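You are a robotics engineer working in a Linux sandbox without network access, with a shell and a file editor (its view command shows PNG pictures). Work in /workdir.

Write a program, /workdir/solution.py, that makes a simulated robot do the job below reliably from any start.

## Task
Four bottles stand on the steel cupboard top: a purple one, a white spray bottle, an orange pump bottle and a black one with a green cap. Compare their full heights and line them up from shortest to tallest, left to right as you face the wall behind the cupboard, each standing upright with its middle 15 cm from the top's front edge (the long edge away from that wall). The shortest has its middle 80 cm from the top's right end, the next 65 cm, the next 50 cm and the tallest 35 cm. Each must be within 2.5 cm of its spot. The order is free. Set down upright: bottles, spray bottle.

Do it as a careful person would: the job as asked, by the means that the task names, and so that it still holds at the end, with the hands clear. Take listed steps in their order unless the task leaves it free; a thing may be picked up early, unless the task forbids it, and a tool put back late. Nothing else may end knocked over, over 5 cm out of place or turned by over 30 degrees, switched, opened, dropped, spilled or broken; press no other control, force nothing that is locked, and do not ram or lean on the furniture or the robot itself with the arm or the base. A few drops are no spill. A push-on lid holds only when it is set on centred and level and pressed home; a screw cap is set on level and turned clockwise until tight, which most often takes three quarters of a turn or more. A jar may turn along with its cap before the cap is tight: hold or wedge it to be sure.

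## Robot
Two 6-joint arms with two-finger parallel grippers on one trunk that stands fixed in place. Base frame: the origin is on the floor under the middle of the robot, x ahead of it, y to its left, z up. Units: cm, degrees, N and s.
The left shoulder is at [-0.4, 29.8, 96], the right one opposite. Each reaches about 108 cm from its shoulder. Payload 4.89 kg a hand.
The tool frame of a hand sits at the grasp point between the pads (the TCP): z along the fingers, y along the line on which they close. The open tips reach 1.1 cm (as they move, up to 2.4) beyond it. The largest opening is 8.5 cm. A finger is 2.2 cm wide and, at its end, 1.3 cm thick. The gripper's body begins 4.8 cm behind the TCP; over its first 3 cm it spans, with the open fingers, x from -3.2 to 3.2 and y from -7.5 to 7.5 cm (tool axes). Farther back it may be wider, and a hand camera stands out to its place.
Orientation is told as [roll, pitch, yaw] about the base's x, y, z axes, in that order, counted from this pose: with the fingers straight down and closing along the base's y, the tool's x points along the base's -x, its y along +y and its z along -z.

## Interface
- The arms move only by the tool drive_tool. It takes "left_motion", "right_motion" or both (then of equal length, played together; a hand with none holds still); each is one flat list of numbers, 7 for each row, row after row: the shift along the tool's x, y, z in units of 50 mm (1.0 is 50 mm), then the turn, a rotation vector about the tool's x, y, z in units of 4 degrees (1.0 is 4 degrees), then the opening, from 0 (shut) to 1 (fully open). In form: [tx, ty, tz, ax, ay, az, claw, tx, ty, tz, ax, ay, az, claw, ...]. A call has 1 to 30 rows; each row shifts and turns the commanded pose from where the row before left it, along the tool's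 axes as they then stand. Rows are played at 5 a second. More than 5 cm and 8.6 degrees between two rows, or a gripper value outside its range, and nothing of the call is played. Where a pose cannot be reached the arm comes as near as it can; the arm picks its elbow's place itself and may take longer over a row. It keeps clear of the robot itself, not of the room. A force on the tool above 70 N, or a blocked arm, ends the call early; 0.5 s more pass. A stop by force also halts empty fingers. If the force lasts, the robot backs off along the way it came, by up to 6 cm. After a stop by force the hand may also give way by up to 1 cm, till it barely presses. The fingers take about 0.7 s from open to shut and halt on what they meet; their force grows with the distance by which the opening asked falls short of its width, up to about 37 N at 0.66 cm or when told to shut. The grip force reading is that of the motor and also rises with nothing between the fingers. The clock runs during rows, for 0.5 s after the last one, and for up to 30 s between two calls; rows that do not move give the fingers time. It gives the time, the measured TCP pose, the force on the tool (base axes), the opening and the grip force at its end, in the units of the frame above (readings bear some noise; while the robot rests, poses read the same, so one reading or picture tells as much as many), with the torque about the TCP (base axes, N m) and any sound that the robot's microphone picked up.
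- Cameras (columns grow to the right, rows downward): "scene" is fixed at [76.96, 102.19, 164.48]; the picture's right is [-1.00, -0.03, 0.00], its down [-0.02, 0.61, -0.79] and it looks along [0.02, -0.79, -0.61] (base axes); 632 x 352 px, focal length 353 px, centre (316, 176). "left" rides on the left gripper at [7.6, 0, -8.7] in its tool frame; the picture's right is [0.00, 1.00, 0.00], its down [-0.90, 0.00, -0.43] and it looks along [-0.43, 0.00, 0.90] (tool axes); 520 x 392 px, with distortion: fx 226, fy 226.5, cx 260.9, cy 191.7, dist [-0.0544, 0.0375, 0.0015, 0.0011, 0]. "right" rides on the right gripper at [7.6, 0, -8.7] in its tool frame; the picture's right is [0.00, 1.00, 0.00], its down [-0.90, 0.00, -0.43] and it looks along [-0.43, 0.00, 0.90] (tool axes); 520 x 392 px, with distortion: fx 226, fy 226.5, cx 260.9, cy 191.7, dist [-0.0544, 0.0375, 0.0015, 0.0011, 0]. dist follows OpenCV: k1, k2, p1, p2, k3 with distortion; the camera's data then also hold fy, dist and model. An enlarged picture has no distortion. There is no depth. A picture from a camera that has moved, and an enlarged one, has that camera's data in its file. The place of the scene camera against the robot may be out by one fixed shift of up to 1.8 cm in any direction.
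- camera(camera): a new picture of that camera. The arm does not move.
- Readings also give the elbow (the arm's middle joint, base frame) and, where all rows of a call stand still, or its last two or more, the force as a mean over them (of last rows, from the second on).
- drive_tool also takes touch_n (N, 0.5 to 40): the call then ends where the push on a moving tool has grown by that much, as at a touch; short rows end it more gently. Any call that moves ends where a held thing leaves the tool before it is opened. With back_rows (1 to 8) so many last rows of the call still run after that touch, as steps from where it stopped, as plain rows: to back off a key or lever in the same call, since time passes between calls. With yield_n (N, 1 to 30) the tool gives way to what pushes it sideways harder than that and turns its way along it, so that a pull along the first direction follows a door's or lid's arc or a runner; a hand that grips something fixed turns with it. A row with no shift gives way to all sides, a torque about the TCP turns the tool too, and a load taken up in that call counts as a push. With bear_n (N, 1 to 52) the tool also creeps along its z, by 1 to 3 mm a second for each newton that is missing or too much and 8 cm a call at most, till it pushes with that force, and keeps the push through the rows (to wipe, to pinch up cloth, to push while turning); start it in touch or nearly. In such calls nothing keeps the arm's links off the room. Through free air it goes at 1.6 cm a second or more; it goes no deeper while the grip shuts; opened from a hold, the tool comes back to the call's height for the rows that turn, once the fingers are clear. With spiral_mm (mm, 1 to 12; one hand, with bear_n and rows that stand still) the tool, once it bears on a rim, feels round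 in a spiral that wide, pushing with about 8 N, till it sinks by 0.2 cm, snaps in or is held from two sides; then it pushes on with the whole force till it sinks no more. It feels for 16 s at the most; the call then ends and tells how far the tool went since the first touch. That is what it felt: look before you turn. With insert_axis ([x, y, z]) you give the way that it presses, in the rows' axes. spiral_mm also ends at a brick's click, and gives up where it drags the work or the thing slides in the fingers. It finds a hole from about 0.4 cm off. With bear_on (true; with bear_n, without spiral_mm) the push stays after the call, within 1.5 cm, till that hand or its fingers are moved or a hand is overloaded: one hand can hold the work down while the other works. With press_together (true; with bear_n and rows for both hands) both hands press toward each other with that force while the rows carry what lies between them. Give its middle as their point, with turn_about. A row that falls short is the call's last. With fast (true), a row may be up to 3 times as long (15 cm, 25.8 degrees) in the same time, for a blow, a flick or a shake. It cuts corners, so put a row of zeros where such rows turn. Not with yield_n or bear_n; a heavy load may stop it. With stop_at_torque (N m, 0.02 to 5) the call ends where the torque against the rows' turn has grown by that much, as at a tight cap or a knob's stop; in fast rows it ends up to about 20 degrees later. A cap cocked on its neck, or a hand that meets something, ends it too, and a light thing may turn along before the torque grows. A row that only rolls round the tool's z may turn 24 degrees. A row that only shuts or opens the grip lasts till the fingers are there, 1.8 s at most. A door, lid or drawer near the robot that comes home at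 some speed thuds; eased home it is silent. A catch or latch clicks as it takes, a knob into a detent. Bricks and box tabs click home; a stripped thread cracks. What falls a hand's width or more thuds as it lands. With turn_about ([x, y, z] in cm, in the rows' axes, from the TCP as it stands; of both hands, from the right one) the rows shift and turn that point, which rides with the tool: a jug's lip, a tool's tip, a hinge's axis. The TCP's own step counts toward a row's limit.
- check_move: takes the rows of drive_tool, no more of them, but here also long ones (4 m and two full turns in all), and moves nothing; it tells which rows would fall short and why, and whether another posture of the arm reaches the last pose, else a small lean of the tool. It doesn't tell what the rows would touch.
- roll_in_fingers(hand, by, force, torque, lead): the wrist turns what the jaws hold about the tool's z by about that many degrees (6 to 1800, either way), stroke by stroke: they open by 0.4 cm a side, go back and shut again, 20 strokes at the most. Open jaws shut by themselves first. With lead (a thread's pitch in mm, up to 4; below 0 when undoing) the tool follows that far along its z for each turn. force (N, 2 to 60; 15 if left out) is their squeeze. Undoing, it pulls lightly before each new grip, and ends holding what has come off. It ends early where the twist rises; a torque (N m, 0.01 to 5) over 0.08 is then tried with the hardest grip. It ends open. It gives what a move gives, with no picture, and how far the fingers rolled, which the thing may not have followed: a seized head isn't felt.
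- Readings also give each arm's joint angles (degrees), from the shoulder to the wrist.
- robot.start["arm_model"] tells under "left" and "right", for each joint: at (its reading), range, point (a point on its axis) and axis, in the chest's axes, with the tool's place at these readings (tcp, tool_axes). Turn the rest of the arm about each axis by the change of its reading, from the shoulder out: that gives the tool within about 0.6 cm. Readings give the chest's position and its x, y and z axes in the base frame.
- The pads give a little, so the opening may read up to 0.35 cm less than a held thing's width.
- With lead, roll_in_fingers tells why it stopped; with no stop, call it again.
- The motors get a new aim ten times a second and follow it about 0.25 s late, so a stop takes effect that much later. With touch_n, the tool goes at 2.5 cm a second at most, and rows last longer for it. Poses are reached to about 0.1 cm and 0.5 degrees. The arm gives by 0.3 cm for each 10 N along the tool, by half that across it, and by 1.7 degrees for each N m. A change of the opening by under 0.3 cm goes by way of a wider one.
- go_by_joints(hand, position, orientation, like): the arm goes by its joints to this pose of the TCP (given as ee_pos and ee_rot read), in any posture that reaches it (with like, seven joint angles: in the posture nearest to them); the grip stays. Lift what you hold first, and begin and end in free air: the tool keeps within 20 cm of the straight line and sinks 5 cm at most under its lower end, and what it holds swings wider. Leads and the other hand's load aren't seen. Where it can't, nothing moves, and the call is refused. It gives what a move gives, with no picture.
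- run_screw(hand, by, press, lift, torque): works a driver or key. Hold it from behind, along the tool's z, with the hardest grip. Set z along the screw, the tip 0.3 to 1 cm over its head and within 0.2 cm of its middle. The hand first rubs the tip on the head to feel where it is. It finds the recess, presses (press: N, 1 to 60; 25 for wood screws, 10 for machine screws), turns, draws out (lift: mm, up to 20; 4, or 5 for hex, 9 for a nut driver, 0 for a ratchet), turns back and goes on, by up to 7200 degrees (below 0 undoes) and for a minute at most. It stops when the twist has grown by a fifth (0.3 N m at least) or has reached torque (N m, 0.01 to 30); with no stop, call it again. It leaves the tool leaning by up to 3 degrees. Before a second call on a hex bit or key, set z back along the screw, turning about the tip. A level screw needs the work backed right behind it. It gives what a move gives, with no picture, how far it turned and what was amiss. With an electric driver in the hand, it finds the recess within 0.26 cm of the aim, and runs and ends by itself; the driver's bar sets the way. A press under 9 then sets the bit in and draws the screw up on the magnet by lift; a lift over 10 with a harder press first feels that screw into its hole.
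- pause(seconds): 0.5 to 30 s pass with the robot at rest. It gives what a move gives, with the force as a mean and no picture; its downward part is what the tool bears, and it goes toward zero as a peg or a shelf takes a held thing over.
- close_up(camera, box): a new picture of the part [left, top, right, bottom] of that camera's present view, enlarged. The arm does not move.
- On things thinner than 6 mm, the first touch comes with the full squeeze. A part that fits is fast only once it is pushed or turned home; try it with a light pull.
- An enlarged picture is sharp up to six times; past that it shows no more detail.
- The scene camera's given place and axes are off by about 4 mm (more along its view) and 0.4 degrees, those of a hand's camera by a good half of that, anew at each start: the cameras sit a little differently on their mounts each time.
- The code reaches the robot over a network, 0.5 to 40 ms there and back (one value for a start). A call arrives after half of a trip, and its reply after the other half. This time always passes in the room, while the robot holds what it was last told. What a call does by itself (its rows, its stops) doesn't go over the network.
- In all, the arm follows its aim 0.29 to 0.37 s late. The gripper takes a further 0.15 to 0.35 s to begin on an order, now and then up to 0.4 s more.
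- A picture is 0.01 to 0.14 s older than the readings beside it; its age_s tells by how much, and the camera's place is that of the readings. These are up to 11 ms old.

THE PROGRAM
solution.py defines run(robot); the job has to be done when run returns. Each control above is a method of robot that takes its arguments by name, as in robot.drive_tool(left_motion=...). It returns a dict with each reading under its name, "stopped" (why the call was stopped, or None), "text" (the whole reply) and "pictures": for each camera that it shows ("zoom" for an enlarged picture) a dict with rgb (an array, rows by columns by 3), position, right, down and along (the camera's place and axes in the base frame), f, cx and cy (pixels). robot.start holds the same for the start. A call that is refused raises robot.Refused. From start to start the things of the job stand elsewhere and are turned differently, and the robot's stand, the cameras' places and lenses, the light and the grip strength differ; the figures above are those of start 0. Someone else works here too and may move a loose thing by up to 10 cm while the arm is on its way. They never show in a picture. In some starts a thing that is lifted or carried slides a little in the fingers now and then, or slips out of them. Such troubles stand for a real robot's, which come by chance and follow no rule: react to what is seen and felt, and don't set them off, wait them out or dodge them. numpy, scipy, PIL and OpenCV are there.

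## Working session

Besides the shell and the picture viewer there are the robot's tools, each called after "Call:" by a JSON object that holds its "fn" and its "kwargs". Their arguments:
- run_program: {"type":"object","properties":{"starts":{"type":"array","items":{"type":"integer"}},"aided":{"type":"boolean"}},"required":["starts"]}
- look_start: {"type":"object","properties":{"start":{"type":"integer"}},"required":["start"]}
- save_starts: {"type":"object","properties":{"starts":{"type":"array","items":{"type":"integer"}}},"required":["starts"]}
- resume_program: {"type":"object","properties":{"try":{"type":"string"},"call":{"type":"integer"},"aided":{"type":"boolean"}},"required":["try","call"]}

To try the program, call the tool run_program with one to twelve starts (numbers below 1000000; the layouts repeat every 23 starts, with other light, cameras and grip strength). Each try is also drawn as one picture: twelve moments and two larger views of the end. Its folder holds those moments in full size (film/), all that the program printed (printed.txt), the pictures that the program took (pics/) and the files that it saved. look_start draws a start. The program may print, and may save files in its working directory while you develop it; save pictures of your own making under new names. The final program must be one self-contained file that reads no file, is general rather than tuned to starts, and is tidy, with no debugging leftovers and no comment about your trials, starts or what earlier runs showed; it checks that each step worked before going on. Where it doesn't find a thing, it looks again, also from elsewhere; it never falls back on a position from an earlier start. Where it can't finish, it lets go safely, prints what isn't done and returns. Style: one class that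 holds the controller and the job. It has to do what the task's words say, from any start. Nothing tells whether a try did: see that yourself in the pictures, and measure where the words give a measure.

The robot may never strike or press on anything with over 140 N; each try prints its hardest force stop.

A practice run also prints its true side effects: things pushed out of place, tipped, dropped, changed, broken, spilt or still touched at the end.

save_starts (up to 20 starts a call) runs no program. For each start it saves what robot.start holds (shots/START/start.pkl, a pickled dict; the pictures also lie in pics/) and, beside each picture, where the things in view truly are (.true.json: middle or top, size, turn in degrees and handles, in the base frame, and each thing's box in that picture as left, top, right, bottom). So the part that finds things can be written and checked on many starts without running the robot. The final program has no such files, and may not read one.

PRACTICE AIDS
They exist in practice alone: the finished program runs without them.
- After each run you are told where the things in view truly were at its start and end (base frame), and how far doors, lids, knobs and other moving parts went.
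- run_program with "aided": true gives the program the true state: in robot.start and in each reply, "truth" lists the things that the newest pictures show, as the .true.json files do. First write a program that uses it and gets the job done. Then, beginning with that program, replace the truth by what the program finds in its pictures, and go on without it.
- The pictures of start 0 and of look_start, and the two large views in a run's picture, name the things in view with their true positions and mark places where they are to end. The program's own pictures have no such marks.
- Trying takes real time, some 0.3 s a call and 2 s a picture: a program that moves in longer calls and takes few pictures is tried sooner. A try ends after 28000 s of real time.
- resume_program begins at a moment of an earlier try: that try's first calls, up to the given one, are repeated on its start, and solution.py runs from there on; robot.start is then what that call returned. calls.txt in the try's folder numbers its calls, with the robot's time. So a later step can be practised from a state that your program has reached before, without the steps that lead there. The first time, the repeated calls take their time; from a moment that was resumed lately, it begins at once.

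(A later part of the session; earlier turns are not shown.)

```bash
cd /workdir && cat mk.sh ed.py && cat src/a_head* src/b_move* src/c_arm*
```

```text
#!/bin/sh
# ./mk.sh [dev]: build solution.py from its parts
cd /workdir; cat src/a_head.py src/b_move.py src/c_arm.py src/d_plan.py src/e_see.py src/f_job.py > solution.py
[ "$1" = dev ] && cat src/dev_trace.py >> solution.py
python3 -m py_compile solution.py && wc -l solution.py
def sub(path, old, new):
    s=open(path).read(); assert s.count(old)==1, (path, s.count(old), old); open(path,'w').write(s.replace(old,new))
def between(path,a,b,new):
    s=open(path).read(); i=s.index(a); j=s.index(b,i); open(path,'w').write(s[:i]+new+s[j:])
A,B,C,P,S,F,D=[f'/workdir/src/{p}.py' for p in ('a_head','b_move','c_arm','d_plan','e_see','f_job','dev_trace')]
"""Line up four bottles on the cupboard top, from shortest to tallest.

Lengths are in cm and angles in degrees, in the base frame.
A hand's pose is (x, y, z, tilt, yaw, gap): the fingers point tilt below the horizon and close sideways.
A thing's place is (x, y, yaw); at yaw 0 its broad side faces the robot and its nozzle points right.
A stance says more: (x, y, z of the foot, yaw, stretch), where stretch is its height against that of its model.
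"""
import heapq
import itertools
from types import SimpleNamespace

import cv2
import numpy as np
from scipy import ndimage, sparse
from scipy.sparse.csgraph import dijkstra
from scipy.spatial.transform import Rotation

SPOTS_FROM_RIGHT = (80.0, 65.0, 50.0, 35.0)
SPOT_FROM_FRONT = 15.0
TOLERANCE = 1.4
LIP = 0.7  # the front edge is rounded: its line of light lies this far inside

SIDE = {"left": 1.0, "right": -1.0}
OTHER = {"left": "right", "right": "left"}
OPEN = 8.5
LIFT = 1.5  # low enough that a bottle that slips lands on its foot between the fingers
SLIDE = 0.75  # a bottle that hangs this much lower in the fingers is gripped anew
TRAVEL_HEIGHT = 40.0
GRID = 3.0
YAWS = np.arange(-50.0, 51.0, 10.0)
LOOKS = (22.0, 15.0, 9.0, 5.5, 0.0)  # how far from a bottle the hand stops to look

# Where the left hand looks from: (x, y, height over the top, tilt, yaw). The right hand mirrors it.
STATIONS = dict(survey=(46, 22, TRAVEL_HEIGHT, 48, 0), aside=(50, 52, 44, 48, -28), wall=(46, 22, 48, 42, 0),
                over_edge=(66, 40, 45, 94, 0), before_edge=(52, 30, 48, 80, 0))

# Where a hand camera that sits exactly in its place sees the open fingertips: depth of their
# inner corners, and (down, depth) of their near edges.
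TIP_DEPTH = 12.25
TIP_EDGE = (1.82, 11.7)

# Colours against the grey of wall and top, in log chroma: hue from, hue to, least saturation.
HUES = dict(purple=(10, 65, 0.30), wood=(-62, -22, 0.12), orange=(-86, -52, 0.45),
            lime=(-126, -86, 0.42), green=(-178, -126, 0.30))
COLOURS = [*HUES, "dark", "white"]

# parts: (colour, offset along the broad axis, squareness, rings (height, half depth, half width) from the foot up).
# labels: (colour, from height, to height, half width), one over the other, on the first part.
# hull: upright prisms (height, from, to, radius) round a stretch of the broad axis, for keeping clear.
# grips: tilt of the hand -> height of the TCP.  width: between the shut fingers.
# gap, dip: opening on the way in, and how much lower the fingers pass (under a trigger).
# nozzle: the angles between hand and nozzle at which the bottle can be gripped.
THINGS = {
    "purple": dict(
        parts=[("purple", 0.0, 3.0, [(0, 2.2, 3.7), (1, 2.3, 3.9), (3, 2.2, 3.6), (9, 2.2, 3.6), (17.5, 2.3, 3.9),
                                     (18.4, 2.15, 3.7), (19.2, 1.8, 2.6), (19.9, 1.3, 1.3)]),
               ("wood", 0.0, 2.0, [(19.9, 1.78, 1.78), (23.3, 1.55, 1.55), (23.3, 0, 0)])],
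        labels=[("white", 3.8, 14.5, 2.8)],
        hull=[(19.5, -1.8, 1.8, 2.3), (23.4, 0.0, 0.0, 1.8)],
        grips={32: 21.5, 45: 21.8, 58: 22.1, 20: 21.3}, width=3.5, gap=7.5, dip=0.0, nozzle=(0, 180)),
    "black": dict(
        parts=[("dark", 0.0, 2.0, [(0, 3.4, 3.4), (0.5, 3.7, 3.7), (12, 3.7, 3.7), (13, 3.5, 3.5), (14, 3.15, 3.15),
                                   (15, 2.5, 2.5), (16, 1.65, 1.65), (17, 1.1, 1.1), (17.4, 1.1, 1.1)]),
               ("green", 0.0, 2.0, [(17.4, 1.55, 1.55), (19.4, 1.55, 1.55), (19.4, 0, 0)])],
        labels=[("lime", 4.6, 11.15, 3.8)],
        hull=[(15.5, 0.0, 0.0, 3.7), (19.5, 0.0, 0.0, 2.0)],
        grips={32: 18.3, 45: 18.6, 58: 18.9, 20: 18.1}, width=3.1, gap=7.5, dip=0.0, nozzle=(0, 180)),
    "spray": dict(
        parts=[("white", 0.0, 2.6, [(0, 2.7, 4.9), (0.5, 2.9, 5.1), (9.5, 2.9, 5.1), (12, 2.7, 4.5), (14, 2.2, 3.3),
                                    (16, 1.7, 2.3), (18, 1.35, 1.4), (18.5, 1.3, 1.3), (20.8, 1.3, 1.3)]),
               ("green", 0.0, 2.0, [(20.8, 1.6, 1.6), (22.7, 1.6, 1.6), (22.7, 1.0, 1.0), (23.9, 1.0, 1.0)]),
               ("white", -0.6, 4.0, [(24, 1.2, 3.9), (26.8, 1.2, 3.5), (26.8, 0, 0)]),
               ("white", 2.9, 4.0, [(23, 1.0, 0.8), (24, 1.2, 1.0)]),
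               ("green", -5.0, 4.0, [(24.8, 0.7, 0.6), (26.4, 0.7, 0.6), (26.4, 0, 0)]),
               ("green", -3.95, 2.0, [(19.8, 0.6, 0.4), (24.4, 0.6, 0.55)])],
        labels=[("green", 1.2, 8.45, 4.55), ("white", 1.3, 7.6, 4.2)],
        hull=[(14.5, -2.4, 2.4, 2.9), (27.1, -4.2, 2.6, 1.6)],
        grips={3: 18.8, 12: 18.9, 22: 19.1}, width=2.8, gap=6.4, dip=1.1, nozzle=(59, 106)),
    "pump": dict(
        parts=[("orange", 0.0, 2.9, [(0, 2.3, 3.6), (0.4, 2.5, 3.85), (7, 2.5, 3.85), (8, 2.3, 3.5), (9, 1.9, 2.6),
                                     (10, 1.45, 1.6), (10.6, 1.2, 1.2), (11.6, 1.2, 1.2)]),
               ("white", 0.0, 2.0, [(11.6, 1.55, 1.55), (13.2, 1.55, 1.55), (13.3, 0.4, 0.4), (15.3, 0.4, 0.4)]),
               ("white", -1.4, 3.0, [(15.3, 0.8, 2.5), (16.5, 0.8, 2.5), (16.5, 0, 0)])],
        labels=[("white", 1.15, 5.95, 3.5)],
        hull=[(9.5, -1.4, 1.4, 2.6), (16.6, -2.8, 0.0, 1.6)],
        grips={38: 5.0}, width=7.8, gap=OPEN, dip=0.0, nozzle=(55, 125)),
    "sponge": dict(
        parts=[("orange", 0.0, 6.0, [(0, 3.5, 5.5), (2.2, 3.5, 5.5)]),
               ("green", 0.0, 6.0, [(2.2, 3.5, 5.5), (3, 3.5, 5.5), (3, 0, 0)])],
        labels=[],
        hull=[(3.0, -2.8, 2.8, 3.9)]),
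}
BOTTLES = [name for name, thing in THINGS.items() if "grips" in thing]


class BottleRow:
    """The controller and the job."""

    def __init__(self, robot):
        self.robot = robot
        self.state = dict(robot.start)
        self.links = {hand: self.read_links(hand) for hand in SIDE}
        self.aim, self.pose = {}, {}
        for hand in SIDE:
            self.take_measured_pose(hand, OPEN)
        self.skins = {name: self.skin(name) for name in THINGS}
        self.mount, self.cast = {hand: np.zeros(3) for hand in SIDE}, {}
        # Until the top is measured, these only say where to look: at worktop height, all along the robot's front.
        self.top, self.corner, self.length = 90.0, np.array([54.0, -72.0]), 144.0
        self.inward, self.leftward = np.eye(2)
        self.idle_upper_arm = {OTHER[hand]: self.arm_balls(hand, self.station(hand, "aside")[None])[0][0, -2:]
                               for hand in SIDE}
        self.places, self.goals, self.cache = {}, {}, {}
        self.unseen, self.unsettled, self.doubted = set(), set(), set()
        self.failed, self.barred = set(), set()

    # ---------------------------------------------------------------- moving

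    def call(self, control, **arguments):
        """Run a control and keep its readings. Returns why it stopped early, if it did."""
        try:
            self.state.update(getattr(self.robot, control)(**arguments))
        except self.robot.Refused as refusal:
            return f"refused: {refusal}"
        return self.state["stopped"]

    def measured(self, hand):
        turn = Rotation.from_euler("xyz", self.state[hand + "_ee_rot"], degrees=True)
        return np.array(self.state[hand + "_ee_pos"], float), turn.as_matrix() * [-1.0, 1.0, -1.0]

    def take_measured_pose(self, hand, gap):
        position, axes = self.aim[hand] = self.measured(hand)
        yaw = np.arctan2(-axes[0, 1], axes[1, 1])
        tilt = np.arctan2(-axes[2, 2], axes[0, 2] * np.cos(yaw) + axes[1, 2] * np.sin(yaw))
        self.pose[hand] = np.array([*position, np.degrees(tilt), np.degrees(yaw), gap])

    def rows(self, hand, poses):
        """The rows that lead from the commanded pose through the poses."""
        position, axes = self.aim[hand]
        rows = []
        for pose, to in zip(poses, self.tool_axes(poses)):
            turn = Rotation.from_matrix(axes.T @ to).as_rotvec(degrees=True)
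            rows += [*((pose[:3] - position) @ axes / 5.0), *(turn / 4.0), np.clip(pose[5] / OPEN, 0.0, 1.0)]
            position, axes = pose[:3], to
        return {hand + "_motion": [float(value) for value in rows]}

    def move(self, hand, goal, step=3.5, **options):
        """Go straight to a pose, easing in and out, by at most step cm a row. True if it got there."""
        start = self.pose[hand]
        way = goal - start
        if np.abs(way).max() < 0.02:
            return True
        count = int(max(np.linalg.norm(way[:3]) / step, np.linalg.norm(way[3:5]) / min(6.5, 2.5 * step))) + 3
        speeds = np.minimum(np.minimum(np.arange(1, count + 1), np.arange(count, 0, -1)), 2.0)
        poses = start + np.outer(np.cumsum(speeds) / speeds.sum(), way)
        for part in np.array_split(poses, -(-count // 30)):
            stopped = self.call("drive_tool", **self.rows(hand, part), **options)
            self.pose[hand], self.aim[hand] = part[-1], (part[-1, :3], self.tool_axes(part[-1]))
            position = self.measured(hand)[0]
            if stopped and "row's line" in stopped:
                share = (position - start[:3]) @ way[:3] / max(way[:3] @ way[:3], 1e-9)
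                self.pose[hand] = start + share * way
                self.aim[hand] = (self.pose[hand][:3], self.tool_axes(self.pose[hand]))
                return False
            if stopped or np.linalg.norm(position - part[-1, :3]) > 1.2:
                self.take_measured_pose(hand, part[-1, 5])
                return False
        self.trim_aim(hand)
        return True

    def trim_aim(self, hand):
        """Rows are relative, so keep our copy of the commanded pose from drifting off the readings."""
        (position, axes), (real_position, real_axes) = self.aim[hand], self.measured(hand)
        turn = Rotation.from_matrix(axes.T @ real_axes) ** 0.35
        self.aim[hand] = (position + 0.35 * (real_position - position), axes @ turn.as_matrix())

    def set_gap(self, hand, gap):
        self.pose[hand] = np.append(self.pose[hand][:5], gap)
        if self.call("drive_tool", **{hand + "_motion": [0.0] * 6 + [gap / OPEN]}):
            self.take_measured_pose(hand, gap)

    def travel(self, hand, goal):
        """Take an empty hand through free air."""
        if not (self.move(hand, goal) or self.move(hand, goal, 1.0, touch_n=10.0)):
            raise RuntimeError(f"the {hand} arm is blocked")

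    def at_height(self, hand, height, gap=None):
        """The hand's pose, but at this height over the top."""
        x, y, _, tilt, yaw, present_gap = self.pose[hand]
        return np.array([x, y, self.top + height, tilt, yaw, present_gap if gap is None else gap])

    def station(self, hand, name):
        x, y, height, tilt, yaw = STATIONS[name]
        return np.array([x, y * SIDE[hand], self.top + height, tilt, yaw * SIDE[hand], OPEN])

    # ---------------------------------------------------------------- the arm's body

    @staticmethod
    def tool_axes(poses):
        """The tool's x, y and z, as columns, for one pose or many."""
        tilt, yaw = np.radians(poses[..., 3]), np.radians(poses[..., 4])
        z = np.stack([np.cos(tilt) * np.cos(yaw), np.cos(tilt) * np.sin(yaw), -np.sin(tilt)], -1)
        y = np.stack([-np.sin(yaw), np.cos(yaw), np.zeros_like(yaw)], -1)
        return np.stack([np.cross(y, z), y, z], -1)

    def read_links(self, hand):
        """The shoulder's place and the links' lengths, from the robot's model of itself."""
        model = self.robot.start["arm_model"][hand]
        point, axis = np.array(model["point"]), np.array(model["axis"])

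        def apart(a, b, about):
            return np.linalg.norm(np.cross(point[b] - point[a], axis[about]))

        return dict(shoulder=point[0] + self.robot.start["chest position"],
                    upper=apart(1, 3, 1), fore=apart(3, 4, 1), wrist=apart(5, 6, 6),
                    offset=abs((point[5] - point[0]) @ axis[1]),
                    tool=abs((model["tcp"] - point[5]) @ axis[6]))

    def arm_balls(self, hand, poses):
        """Balls (centres, radii) that cover hand and arm, and how much reach is to spare, at each pose."""
        links, axes = self.links[hand], self.tool_axes(poses)
        tcp, z = poses[:, :3], axes[:, :, 2]
        wrist = tcp - links["tool"] * z
        out = wrist - links["shoulder"]
        lean = np.arcsin(np.minimum(links["offset"] / np.hypot(out[:, 0], out[:, 1]), 1.0))
        swing = np.arctan2(out[:, 1], out[:, 0]) + SIDE[hand] * lean
        ahead = np.stack([np.cos(swing), np.sin(swing), np.zeros_like(swing)], -1)
        across = np.cross([0.0, 0.0, 1.0], ahead)
        up = np.cross(z, across)
        bend = np.linalg.norm(up, axis=1)
        up /= bend[:, None] + 1e-9
        knuckle = wrist - links["wrist"] * up
        outward = SIDE[hand] * across
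        fore_end = knuckle + links["offset"] * outward
        far = np.sum((fore_end - links["shoulder"]) * ahead, 1)
        high = fore_end[:, 2] - links["shoulder"][2]
        span = np.hypot(far, high)
        cosine = (span ** 2 + links["upper"] ** 2 - links["fore"] ** 2) / (2 * span * links["upper"])
        rise = (np.arctan2(high, far) + np.arccos(np.clip(cosine, -1, 1)))[:, None]
        elbow = links["shoulder"] + links["upper"] * (np.cos(rise) * ahead + np.sin(rise) * [0.0, 0.0, 1.0])
        spare = np.min([links["upper"] + links["fore"] - 0.5 - np.hypot(far, high + LIFT), span - 24.0,
                        far - 12.0, 30.0 * (bend - 0.5)], 0)

        balls = [(tcp + axes @ at, radius) for at, radius in (
            ((0, 0, -7.5), 3.9), ((0, 0, -11.5), 4.1), ((0, 0, -15.5), 4.2), ((0, 0, -20), 4.4),
            ((7.9, 0, -9.6), 2.4), ((5.5, 0, -11.5), 1.8), ((-4.5, 0, -9.5), 2.8))]
        half = poses[:, 5:6] / 2
        for way in (axes[:, :, 1], -axes[:, :, 1]):
            balls += [(tcp + (half + 0.6) * way + 0.9 * z, 1.4), (tcp + (half + 0.9) * way - 1.4 * z, 1.6),
                      (tcp + (0.8 * half + 2.2) * way - 3.8 * z, 2.2), (tcp + 4.8 * way - 7.0 * z, 2.6)]
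        balls += [(wrist, 4.8), (wrist - 2.5 * z, 4.5), ((wrist + knuckle) / 2, 4.4), (knuckle, 4.8),
                  (knuckle - 2.5 * up, 4.5), (fore_end + 2.5 * outward, 4.5), (elbow, 6.5)]
        balls += [(knuckle + (fore_end - knuckle) * part, 4.5) for part in (0.33, 0.66, 1.0)]
        balls += [(fore_end + (elbow - fore_end) * part, 4.6) for part in np.arange(1, 8) / 8]
        balls += [(elbow + (links["shoulder"] - elbow) * part - links["offset"] * outward, 7.5) for part in (0.3, 0.0)]
        centres = np.stack([centre for centre, _ in balls], 1).astype(np.float32)
        return centres, np.float32([radius for _, radius in balls]), spare

    def distance(self, centres, radii, name, place):
        """For each set of balls, its least distance from a thing that stands at the place."""
        cos, sin = float(np.cos(np.radians(place[2]))), float(np.sin(np.radians(place[2])))
        x, y = centres[..., 0] - float(place[0]), centres[..., 1] - float(place[1])
        deep, broad = cos * x + sin * y, cos * y - sin * x
        least = np.inf
        for height, start, end, radius in THINGS[name]["hull"]:
            beside = np.hypot(deep, broad - np.clip(broad, start, end)) - radius
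            above = centres[..., 2] - float(self.top + height)
            gap = np.where(above > 0, np.hypot(np.maximum(beside, 0), above), beside)
            least = np.minimum(least, (gap - radii).min(-1))
        return least

    def body(self, hand, poses):
        """The arm's balls, and the room that the top, the idle arm and its own reach leave them."""
        centres, radii, spare = self.arm_balls(hand, poses)
        over_top = self.from_front(centres) > -radii
        floor = np.where(over_top, centres[..., 2] - radii - self.top + 1.5, np.inf).min(1)
        idle_hand = np.where(centres[..., 0] < 60, SIDE[hand] * centres[..., 1] + 42 - radii, np.inf).min(1)
        idle_arm = np.min([(np.linalg.norm(centres - at, axis=-1) - radii).min(1) for at in self.idle_upper_arm[hand]], 0) - 13
        return centres, radii, np.where(spare > 0, np.min([floor, idle_hand, idle_arm, 1.5 + spare], 0), -1.0)

    def clearance(self, hand, poses, others):
        centres, radii, room = self.body(hand, poses)
        return np.min([room] + [self.distance(centres, radii, *other) for other in others.items()], 0)

    def load_clearance(self, name, twist, poses, others):
        """How far a carried bottle, turned by twist against the hand, keeps from the other things."""
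        _, start, end, radius = THINGS[name]["hull"][0]
        yaw = np.radians(poses[:, 4] + twist)
        broad = np.stack([-np.sin(yaw), np.cos(yaw)], -1)
        foot = np.full((len(poses), 3, 3), self.top + LIFT + radius, np.float32)
        foot[..., :2] = poses[:, None, :2] + np.array([start, 0, end])[:, None] * broad[:, None]
        return np.min([self.distance(foot, radius, *other) for other in others.items()], 0)
```

```bash
cd /workdir && cat src/d_plan* src/f_job*
```

```text
    # ---------------------------------------------------------------- planning

    def from_front(self, points):
        return (points[..., :2] - self.corner) @ self.inward

    def from_right(self, points):
        return (points[..., :2] - self.corner) @ self.leftward

    def spot(self, from_right, from_front=SPOT_FROM_FRONT):
        x, y = self.corner + from_right * self.leftward + from_front * self.inward
        return x, y, 0.0

    @staticmethod
    def sample(path, step=1.5):
        """Poses along a path of poses, evenly spaced within each leg."""
        poses = [path[0][None]]
        for a, b in zip(path, path[1:]):
            count = int(max(np.linalg.norm((b - a)[:3]), 0.4 * np.abs(b - a)[3:5].max()) / step) + 1
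            poses.append(np.linspace(a, b, count + 1)[1:])
        return np.concatenate(poses)

    @staticmethod
    def risk(clearance):
        """The cost, for each cm of way, of passing something this closely."""
        return np.where(clearance > 0.2, 1.5 * np.maximum(4.0 - clearance, 0) ** 2 / np.maximum(clearance, 0.2), 1e4)

    def grip_pose(self, name, place, tilt, yaw, gap=None):
        thing = THINGS[name]
        return np.array([place[0], place[1], self.top + thing["grips"][tilt], tilt, yaw,
                         thing["width"] if gap is None else gap])

    @staticmethod
    def suits(name, place, yaw, slack=0.0):
        """Whether a hand at this yaw keeps clear of the bottle's nozzle and trigger."""
        least, most = THINGS[name]["nozzle"]
        return least - slack <= abs((place[2] - yaw + 90) % 360 - 180) <= most + slack

    def way_in(self, hand, name, place, tilt, yaw, run_up):
        """From the survey pose across at a safe height, down, and along the fingers to the bottle's neck."""
        entry = self.grip_pose(name, place, tilt, yaw, THINGS[name]["gap"])
        entry[2] -= THINGS[name]["dip"]
        standoff = entry.copy()
        standoff[:3] -= run_up * self.tool_axes(entry)[:, 2]
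        above = standoff.copy()
        above[2] = max(above[2], self.top + TRAVEL_HEIGHT)
        return [self.station(hand, "survey"), above, standoff, entry]

    def best_way_in(self, hand, name, place, tilt, yaw, others):
        """(cost, run-up) of the cheapest way in. A long run-up keeps the bottle in the hand camera's view."""
        ways = []
        for run_up, extra in ((22.0, 0.0), (15.0, 5.0), (9.0, 25.0)):
            key = (hand, name, place, tilt, yaw, run_up)
            if key not in self.cache:
                self.cache[key] = self.body(hand, self.sample(self.way_in(*key), 2.0))
            clearance = self.cached_clearance(key, others)
            ways.append((extra + 2.0 * self.risk(clearance).sum(), run_up))
            if ways[-1][0] < extra + 5:
                break
        return min(ways)

    def cached_clearance(self, key, others):
        centres, radii, room = self.cache[key]
        for other in others.items():
            if (key, other) not in self.cache:
                self.cache[key, other] = self.distance(centres, radii, *other)
        return np.min([room] + [self.cache[key, other] for other in others.items()], 0)

    def grid(self):
        """Nodes (x, y, yaw) all over the top, and the steps (from, to, length) between neighbours."""
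        if "grid" not in self.cache:
            deep, along, yaw = np.meshgrid(np.arange(6, 52, GRID), np.arange(8, self.length - 7, GRID), YAWS, indexing="ij")
            points = self.corner + deep[..., None] * self.inward + along[..., None] * self.leftward
            index = np.arange(yaw.size).reshape(yaw.shape)
            pairs = [(index[:-1], index[1:]), (index[:, :-1], index[:, 1:]), (index[..., :-1], index[..., 1:]),
                     (index[:-1, :-1], index[1:, 1:]), (index[:-1, 1:], index[1:, :-1])]
            lengths = [GRID, GRID, 2.0, GRID * 2 ** 0.5, GRID * 2 ** 0.5]
            self.cache["grid"] = (np.column_stack([points.reshape(-1, 2), yaw.ravel()]),
                                  np.concatenate([a.ravel() for a, _ in pairs]),
                                  np.concatenate([b.ravel() for _, b in pairs]),
                                  np.concatenate([np.full(a.size, n) for (a, _), n in zip(pairs, lengths)]))
        return self.cache["grid"]

    def carry_ways(self, hand, name, place, tilt, yaw, others):
        """The cheapest low carry from the bottle's place to every node: (poses, costs, predecessors)."""
        nodes, a, b, lengths = self.grid()
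        poses = np.tile(self.grip_pose(name, place, tilt, yaw), (len(nodes), 1))
        poses[:, [0, 1, 4]] = nodes
        key = ("carry", hand, name, tilt)
        if key not in self.cache:
            self.cache[key] = self.body(hand, poses)
        clearance = np.minimum(self.cached_clearance(key, others), self.load_clearance(name, place[2] - yaw, poses, others))
        rate = 1.0 + self.risk(clearance)
        graph = sparse.csr_matrix((lengths * (rate[a] + rate[b]) / 2, (a, b)), (len(nodes), len(nodes)))
        away = np.linalg.norm(nodes - [place[0], place[1], yaw], axis=1)
        first = min(np.argsort(away)[:4], key=lambda node: away[node] * rate[node])
        return (poses, *dijkstra(graph, directed=False, indices=first, return_predecessors=True))

    def carry_clearance(self, hand, name, twist, poses, others):
        return np.minimum(self.clearance(hand, poses, others), self.load_clearance(name, twist, poses, others))

    def best_move(self, name, places, target):
        """The cheapest choice of hand, grip and carry that takes a bottle to the target, or None."""
        place, thing = places[name], THINGS[name]
        others = {other: at for other, at in places.items() if other != name}
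        options = []
        for hand, (rank, tilt), yaw in itertools.product(SIDE, enumerate(thing["grips"]), YAWS):
            if self.suits(name, place, yaw) and (name, hand, tilt, yaw) not in self.barred:
                cost, run_up = self.best_way_in(hand, name, place, tilt, yaw, others)
                cost += (30.0 if thing["dip"] else 6.0) * rank + 0.3 * abs(yaw)
                options.append((cost, hand, tilt, yaw, run_up))
        straight = np.hypot(target[0] - place[0], target[1] - place[1])
        best, limit = None, 3000.0
        for cost_in, hand, tilt, yaw, run_up in sorted(options):
            if cost_in + straight >= limit:
                break
            endings = []
            for end_yaw in YAWS:
                cost = self.best_way_in(hand, name, target, tilt, end_yaw, others)[0]
                turn = abs(end_yaw - yaw)
                endings.append((cost_in + cost + 0.5 * turn + 3.0 * max(turn - 20, 0), end_yaw))
            if min(endings)[0] + straight >= limit:
                continue
            poses, costs, before = self.carry_ways(hand, name, place, tilt, yaw, others)
            for cost, end_yaw in endings:
                node = np.abs(poses[:, [0, 1, 4]] - [target[0], target[1], end_yaw]).sum(1).argmin()
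                end = self.grip_pose(name, target, tilt, end_yaw)
                cost += costs[node]
                if cost < limit:
                    cost += 5.0 * self.risk(self.carry_clearance(hand, name, place[2] - yaw, end[None], others))[0]
                if cost < limit:
                    way = []
                    while node >= 0:
                        way.insert(0, poses[node])
                        node = before[node]
                    best, limit = SimpleNamespace(cost=cost, name=name, hand=hand, tilt=tilt, yaw=yaw, run_up=run_up,
                                                  carry=way + [end]), cost
        return best

    def plan(self, pending):
        """The cheapest series of moves that takes the pending bottles to their spots.

        A bottle that is in the way may first be set aside. If no series does it all, the one that gets farthest.
        """
        asides = [self.spot(along, deep) for along, deep in (
            (12.0, 15.0), (self.length - 12.0, 15.0), (20.0, 33.0), (self.length / 2, 36.0), (self.length - 22.0, 30.0))]
        tick = itertools.count()
        queue = [(0.0, next(tick), 0.0, dict(self.places), tuple(pending), [], None)]
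        seen, farthest = set(), (len(pending), [])
        while queue and len(seen) < 60:
            _, _, cost, places, left, moves, step = heapq.heappop(queue)
            if step:
                name, target = step
                move = self.best_move(name, places, target)
                if move:
                    if target == self.goals[name]:
                        left = tuple(other for other in left if other != name)
                    cost += move.cost + (0.0 if name not in left else 150.0)
                    heapq.heappush(queue, (cost + 90.0 * len(left), next(tick), cost,
                                           {**places, name: target}, left, moves + [move], None))
                continue
            if not left:
                return moves
            if tuple(sorted(places.items())) in seen:
                continue
            seen.add(tuple(sorted(places.items())))
            if len(left) < farthest[0]:
                farthest = (len(left), moves)
            for name in left:
                targets = [(self.goals[name], -60.0)]
                if places[name] == self.places[name]:
                    targets += [(aside, 250.0) for aside in asides]
                for target, extra in targets:
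                    heapq.heappush(queue, (cost + 90.0 * len(left) + extra, next(tick), cost,
                                           places, left, moves, (name, target)))
        return farthest[1]

    def straighten(self, hand, name, twist, way, others):
        """Replace runs of grid steps by straight legs wherever that is no dearer."""
        def cost(path):
            poses = self.sample(path, 1.0)
            steps = np.diff(poses, axis=0)
            lengths = np.linalg.norm(steps[:, :2], axis=1) + 0.2 * np.abs(steps[:, 4])
            return lengths @ (1.0 + self.risk(self.carry_clearance(hand, name, twist, poses[1:], others)))

        path, i = [way[0]], 0
        while i < len(way) - 1:
            i = next(j for j in range(len(way) - 1, i, -1)
                     if j == i + 1 or cost([way[i], way[j]]) <= cost(way[i:j + 1]) + 0.5)
            path.append(way[i])
        return path

    def way_out(self, hand, name):
        """The safest way from a bottle back along the fingers and up: (how far back, standoff, pose above it)."""
        start, survey = self.pose[hand], self.station(hand, "survey")
        others, ways = {other: at for other, at in self.places.items() if other != name}, []
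        for back, height in itertools.product(LOOKS, (TRAVEL_HEIGHT, TRAVEL_HEIGHT - 7.0, 0.0)):
            standoff = start - back * np.append(self.tool_axes(start)[:, 2], np.zeros(3))
            above = np.array([*standoff[:2], max(standoff[2], self.top + height), *standoff[3:]])
            cost = (self.risk(self.clearance(hand, self.sample([start, standoff]), others)).sum()
                    + self.risk(self.clearance(hand, self.sample([standoff, above, survey]), self.places)).sum())
            ways.append((cost - 0.5 * back - 0.1 * height, back, standoff, above))
        return min(ways, key=lambda way: way[0])[1:]

    # ---------------------------------------------------------------- keeping track

    @staticmethod
    def place_of(stance):
        return float(stance[0]), float(stance[1]), float(stance[3])

    @staticmethod
    def apart(first, second):
        return np.hypot(first[0] - second[0], first[1] - second[1])

    def shows(self, name, stance, views, share=0.12):
        """Whether the views bear the stance out, with at least this share of the thing to be seen."""
        pro, contra, total = self.match(name, stance[None], views)[:, 0]
        return pro > max(contra, share * total, 50.0)

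    def tour(self, hand, stations, shift=0.0):
        """Views from stations over the top, shifted along it; the hand ends at its survey station."""
        views = []
        for station in stations:
            self.travel(hand, self.station(hand, station) + np.array([0.4, SIDE[hand], 0, 0, 0, 0]) * shift)
            self.call("pause", seconds=0.5)
            views.append(self.look(hand))
        self.travel(hand, self.station(hand, "survey"))
        return views

    def locate(self, views):
        """The stances of the things that the views show anywhere on the top.

        Each is sought twice, the second time with all the others known.
        """
        stances = {}
        for name in 2 * list(THINGS):
            own = self.without_others(name, stances, views)
            if name in stances:
                stances[name] = self.search(name, own, stances[name], (12.0, 12.0))
            else:
                stances[name] = self.search(name, own, self.spot(self.length / 2, 30.0), (28.0, self.length / 2 - 2))
            if not self.shows(name, stances[name], own):
                del stances[name]
        return stances

    def take_stock(self):
        """Measure the top and the bottles' heights, and give each bottle its spot."""
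        for hand in SIDE:
            self.travel(hand, self.at_height(hand, TRAVEL_HEIGHT + 5))
        for hand in SIDE:
            self.travel(hand, self.station(hand, "wall"))
            self.calibrate(hand, self.picture(hand))
        views = [view for hand in SIDE for view in self.tour(hand, ["survey"])]
        for shift in (0.0, 7.0, -7.0):
            pairs = [self.tour(hand, ["over_edge", "before_edge"], shift) for hand in SIDE]
            views += pairs[0] + pairs[1]
            stances = self.locate(views)
            if not stances.keys() >= set(BOTTLES):
                continue
            level = np.median([self.refine(name, stances[name], views, (0.5, 0.5, 1, 0, 0))[2] for name in BOTTLES])
            # Furniture comes in round heights: take one where the measurement allows it.
            self.top = min(5.0 * round(level / 5), level, key=lambda top: abs(top - level) > 0.8)
            if self.find_edges(pairs):
                break
        else:
            raise RuntimeError("the four bottles and the top's edges could not all be found")
        self.places = {name: self.place_of(stance) for name, stance in stances.items()}
        heights = {name: self.skins[name][0][:, 2].max()
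                   * self.refine(name, self.standing(self.places[name]), views, (0.5, 0.5, 0, 0, 0.05))[4]
                   for name in BOTTLES}
        self.goals = dict(zip(sorted(BOTTLES, key=heights.get), map(self.spot, SPOTS_FROM_RIGHT)))
        print("Heights:", ", ".join(f"{name} {heights[name]:.1f} cm" for name in self.goals))

    def survey(self):
        """Bring the places up to date. If a bottle doesn't show at its place, look from further stations too.

        A known place was measured from nearer, so it is kept unless the thing has clearly left it.
        """
        for hand in SIDE:
            self.travel(hand, self.station(hand, "survey"))
        views = []
        for stations in (["survey"], ["aside", "before_edge"]):
            views += [view for hand in SIDE for view in self.tour(hand, stations)]
            stances = self.locate(views)
            self.unseen = set(BOTTLES) - stances.keys()
            moved = {name: self.place_of(stance) for name, stance in stances.items()
                     if name not in self.places or self.apart(stance, self.places[name]) > 1.5}
            if not self.unseen and moved.keys().isdisjoint(BOTTLES):
                break
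        self.places.update(moved)

    def sight(self, move, distance):
        """The bottle's place as the working hand sees it from this distance, or None if it isn't there."""
        name = move.name
        views = [self.look(move.hand, white=distance > (1.0 if name == "spray" else 6.0))]
        spread = (0.7, 0.7, 0, 8.0 * (name != "black" and distance > 0), 0)
        stance = self.refine(name, self.standing(self.places[name]), views, spread)
        near_enough = self.apart(stance, self.places[name]) < (2.5 if distance else 1.8)
        return self.place_of(stance) if near_enough and self.shows(name, stance, views, 0.1 if distance else 0.0) else None

    def others(self, move):
        return {name: place for name, place in self.places.items() if name != move.name}

    def others_stay(self, move, lift=0.0):
        """Check with the idle hand's camera that none of the other bottles has been moved.

        The next survey settles any doubt, so each place is doubted only once.
        """
        views = [self.look(OTHER[move.hand], white=False)]
        stances = {name: self.standing(place) for name, place in self.places.items()}
        stances[move.name][2] += lift
        for name in BOTTLES:
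            if name != move.name and self.places[name] not in self.doubted:
                own = self.without_others(name, stances, views)
                pro, contra, _ = self.match(name, stances[name][None], own)[:, 0]
                if contra > max(pro, 20.0):
                    stance = self.search(name, own, stances[name], (12.0, 12.0))
                    if self.apart(stance, stances[name]) > 3.0 and self.shows(name, stance, own, 0.0):
                        self.doubted.add(self.places[name])
                        print(f"The {name} bottle seems to have been moved.")
                        return False
        return True

    def hang(self, move, twist):
        """How much lower than by its grip the bottle seems to hang in the fingers."""
        x, y, z, _, yaw, _ = self.pose[move.hand]
        drops = np.arange(-1.5, 5.0, 0.1)
        stances = [x, y, z - THINGS[move.name]["grips"][move.tilt], yaw + twist, 1.0] - np.outer(drops, np.eye(5)[2])
        pro, contra, _ = self.match(move.name, stances, [self.look(move.hand, white=False)])
        return drops[np.argmax(pro - contra)]

    # ---------------------------------------------------------------- handling

    def closing(self, move):
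        """The poses from the way in to the grip, at the hand's place. Under a trigger the fingers rise as they narrow."""
        thing = THINGS[move.name]
        steps = [(thing["dip"], thing["gap"])]
        if thing["dip"]:
            steps += [(thing["dip"] / 2, thing["width"] + 1.45), (0.0, thing["width"] + 1.0)]
        return [self.at_height(move.hand, thing["grips"][move.tilt] - dip, gap) for dip, gap in steps]

    def line_up(self, move, distance):
        """Look at the bottle from this distance and put the fingers in line with it. False if it isn't there."""
        place = self.sight(move, distance)
        if place is None or not self.suits(move.name, place, move.yaw, 15.0):
            return False
        if distance or self.apart(place, self.pose[move.hand]) > 0.6:
            self.places[move.name] = place
        return self.move(move.hand, self.way_to(move, distance)[2], 1.0)

    def way_to(self, move, distance):
        return self.way_in(move.hand, move.name, self.places[move.name], move.tilt, move.yaw, distance)

    def approach(self, move):
        """Bring the fingers round the bottle, looking after each step. False if anything isn't as planned."""
        return self.move(move.hand, self.way_to(move, move.run_up)[1]) and self.others_stay(move) and all(
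            self.move(move.hand, self.way_to(move, distance)[2], 1.2 + 0.08 * distance)
            and self.others_stay(move) and self.line_up(move, distance)
            for distance in LOOKS[LOOKS.index(move.run_up):])

    def held_place(self, hand, twist):
        x, y, _, _, yaw, _ = map(float, self.pose[hand])
        return x, y, yaw + twist

    def grip(self, move):
        """Shut the fingers. True if they hold something as wide as the bottle."""
        if not all(self.move(move.hand, pose, 0.3) for pose in self.closing(move)):
            return False
        self.set_gap(move.hand, 0.0)
        return abs(self.state[move.hand + "_finger_gap"] - THINGS[move.name]["width"]) < 1.1

    def holds(self, hand):
        self.call("pause", seconds=1.0)
        return self.state[hand + "_finger_gap"] > 1.5

    def set_down(self, move):
        """Lower the bottle till the top bears it. Returns how far it had slid, or None if it has left the fingers."""
        hand, height = move.hand, THINGS[move.name]["grips"][move.tilt]
        if self.holds(hand):
            self.move(hand, self.at_height(hand, height - 1.5), 0.3, touch_n=2.0)
        return self.pose[hand][2] - self.top - height if self.holds(hand) else None

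    def give_way(self, hand):
        """Follow a bottle that leans on one of the slack fingers till it stands free."""
        sideways = self.tool_axes(self.pose[hand])[:, 1]
        for _ in range(8):
            self.call("pause", seconds=1.0)
            push = self.state[hand + "_wrist_force"] @ sideways
            if abs(push) < 0.8:
                break
            self.move(hand, self.pose[hand] + np.append(0.3 * np.sign(push) * sideways, np.zeros(3)))

    def let_go(self, move):
        """Slacken the fingers, then bring them to the height and the opening with which they came in."""
        self.set_gap(move.hand, self.closing(move)[-1][5])
        self.give_way(move.hand)
        for pose in reversed(self.closing(move)):
            self.move(move.hand, pose, 0.3, touch_n=12.0)
        self.give_way(move.hand)

    def carry(self, move):
        """Grip the bottle, carry it low over the top to its target and set it down. True if it stands there.

        Whenever it slides, it is set down, gripped anew and carried on.
        """
        hand, name = move.hand, move.name
        twist = self.places[name][2] - move.yaw
        start = self.grip_pose(name, self.places[name], move.tilt, move.yaw)
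        legs = list(self.sample(self.straighten(hand, name, twist, [start] + move.carry, self.others(move)), 14.0)[1:])
        for _ in range(8):
            if not self.grip(move):
                self.let_go(move)
                break
            self.unsettled.add(name)
            hang, clear = self.hang(move, twist), True
            steady = self.move(hand, self.at_height(hand, THINGS[name]["grips"][move.tilt] + LIFT), 0.5)
            while steady and legs:
                self.places[name] = self.held_place(hand, twist)
                clear = self.others_stay(move, LIFT)
                steady = (clear and self.hang(move, twist) < hang + SLIDE
                          and self.move(hand, np.append(legs[0][:5] + [0, 0, LIFT, 0, 0], 0.0), 1.0, touch_n=2.0))
                legs = legs[1:] if steady else legs
            slid = self.set_down(move)
            if slid is not None:
                self.let_go(move)
            self.places[name], move.yaw = self.held_place(hand, twist), self.pose[hand][4]
            if slid is None:
                print(f"The {name} bottle has slipped out of the fingers.")
                return False
            if slid < SLIDE:
                self.unsettled.discard(name)
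            if not (clear and (legs or name in self.unsettled)):
                break
            print(f"The {name} bottle has slid in the fingers by {slid:.1f} cm; gripping it anew.")
            self.line_up(move, 0.0)
            legs = legs or [move.carry[-1]]
        return not legs

    def fetch(self, move):
        """Make one move of the plan and clear the hand. A grip that fails twice isn't tried again."""
        hand, name = move.hand, move.name
        self.travel(OTHER[hand], self.station(OTHER[hand], "aside"))
        arrived = self.approach(move) and self.carry(move)
        back, standoff, above = self.way_out(hand, name)
        if self.move(hand, standoff, 1.5) or self.move(hand, standoff, 1.0, touch_n=10.0):
            if arrived and back:
                self.places[name] = self.sight(move, back) or self.places[name]
        self.move(hand, above)
        self.travel(hand, self.station(hand, "survey"))
        if not arrived and name not in self.unsettled:
            grip = (name, hand, move.tilt, move.yaw)
            (self.barred if grip in self.failed else self.failed).add(grip)

    # ---------------------------------------------------------------- the job

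    def pending(self):
        return [name for name, goal in self.goals.items()
                if name in self.unsettled | self.unseen or self.apart(self.places[name], goal) > TOLERANCE]

    def run(self):
        try:
            self.take_stock()
            for _ in range(20):
                moves = self.plan([name for name in self.pending() if name not in self.unseen])
                if not moves:
                    break
                self.fetch(moves[0])
                self.survey()
        except (RuntimeError, self.robot.Refused) as trouble:
            print(f"Stopped: {trouble}.")
        left = self.pending() if self.goals else BOTTLES
        print(f"Not done: {', '.join(left)} not set upright on its spot." if left else "The bottles stand in their row.")


def run(robot):
    BottleRow(robot).run()
```

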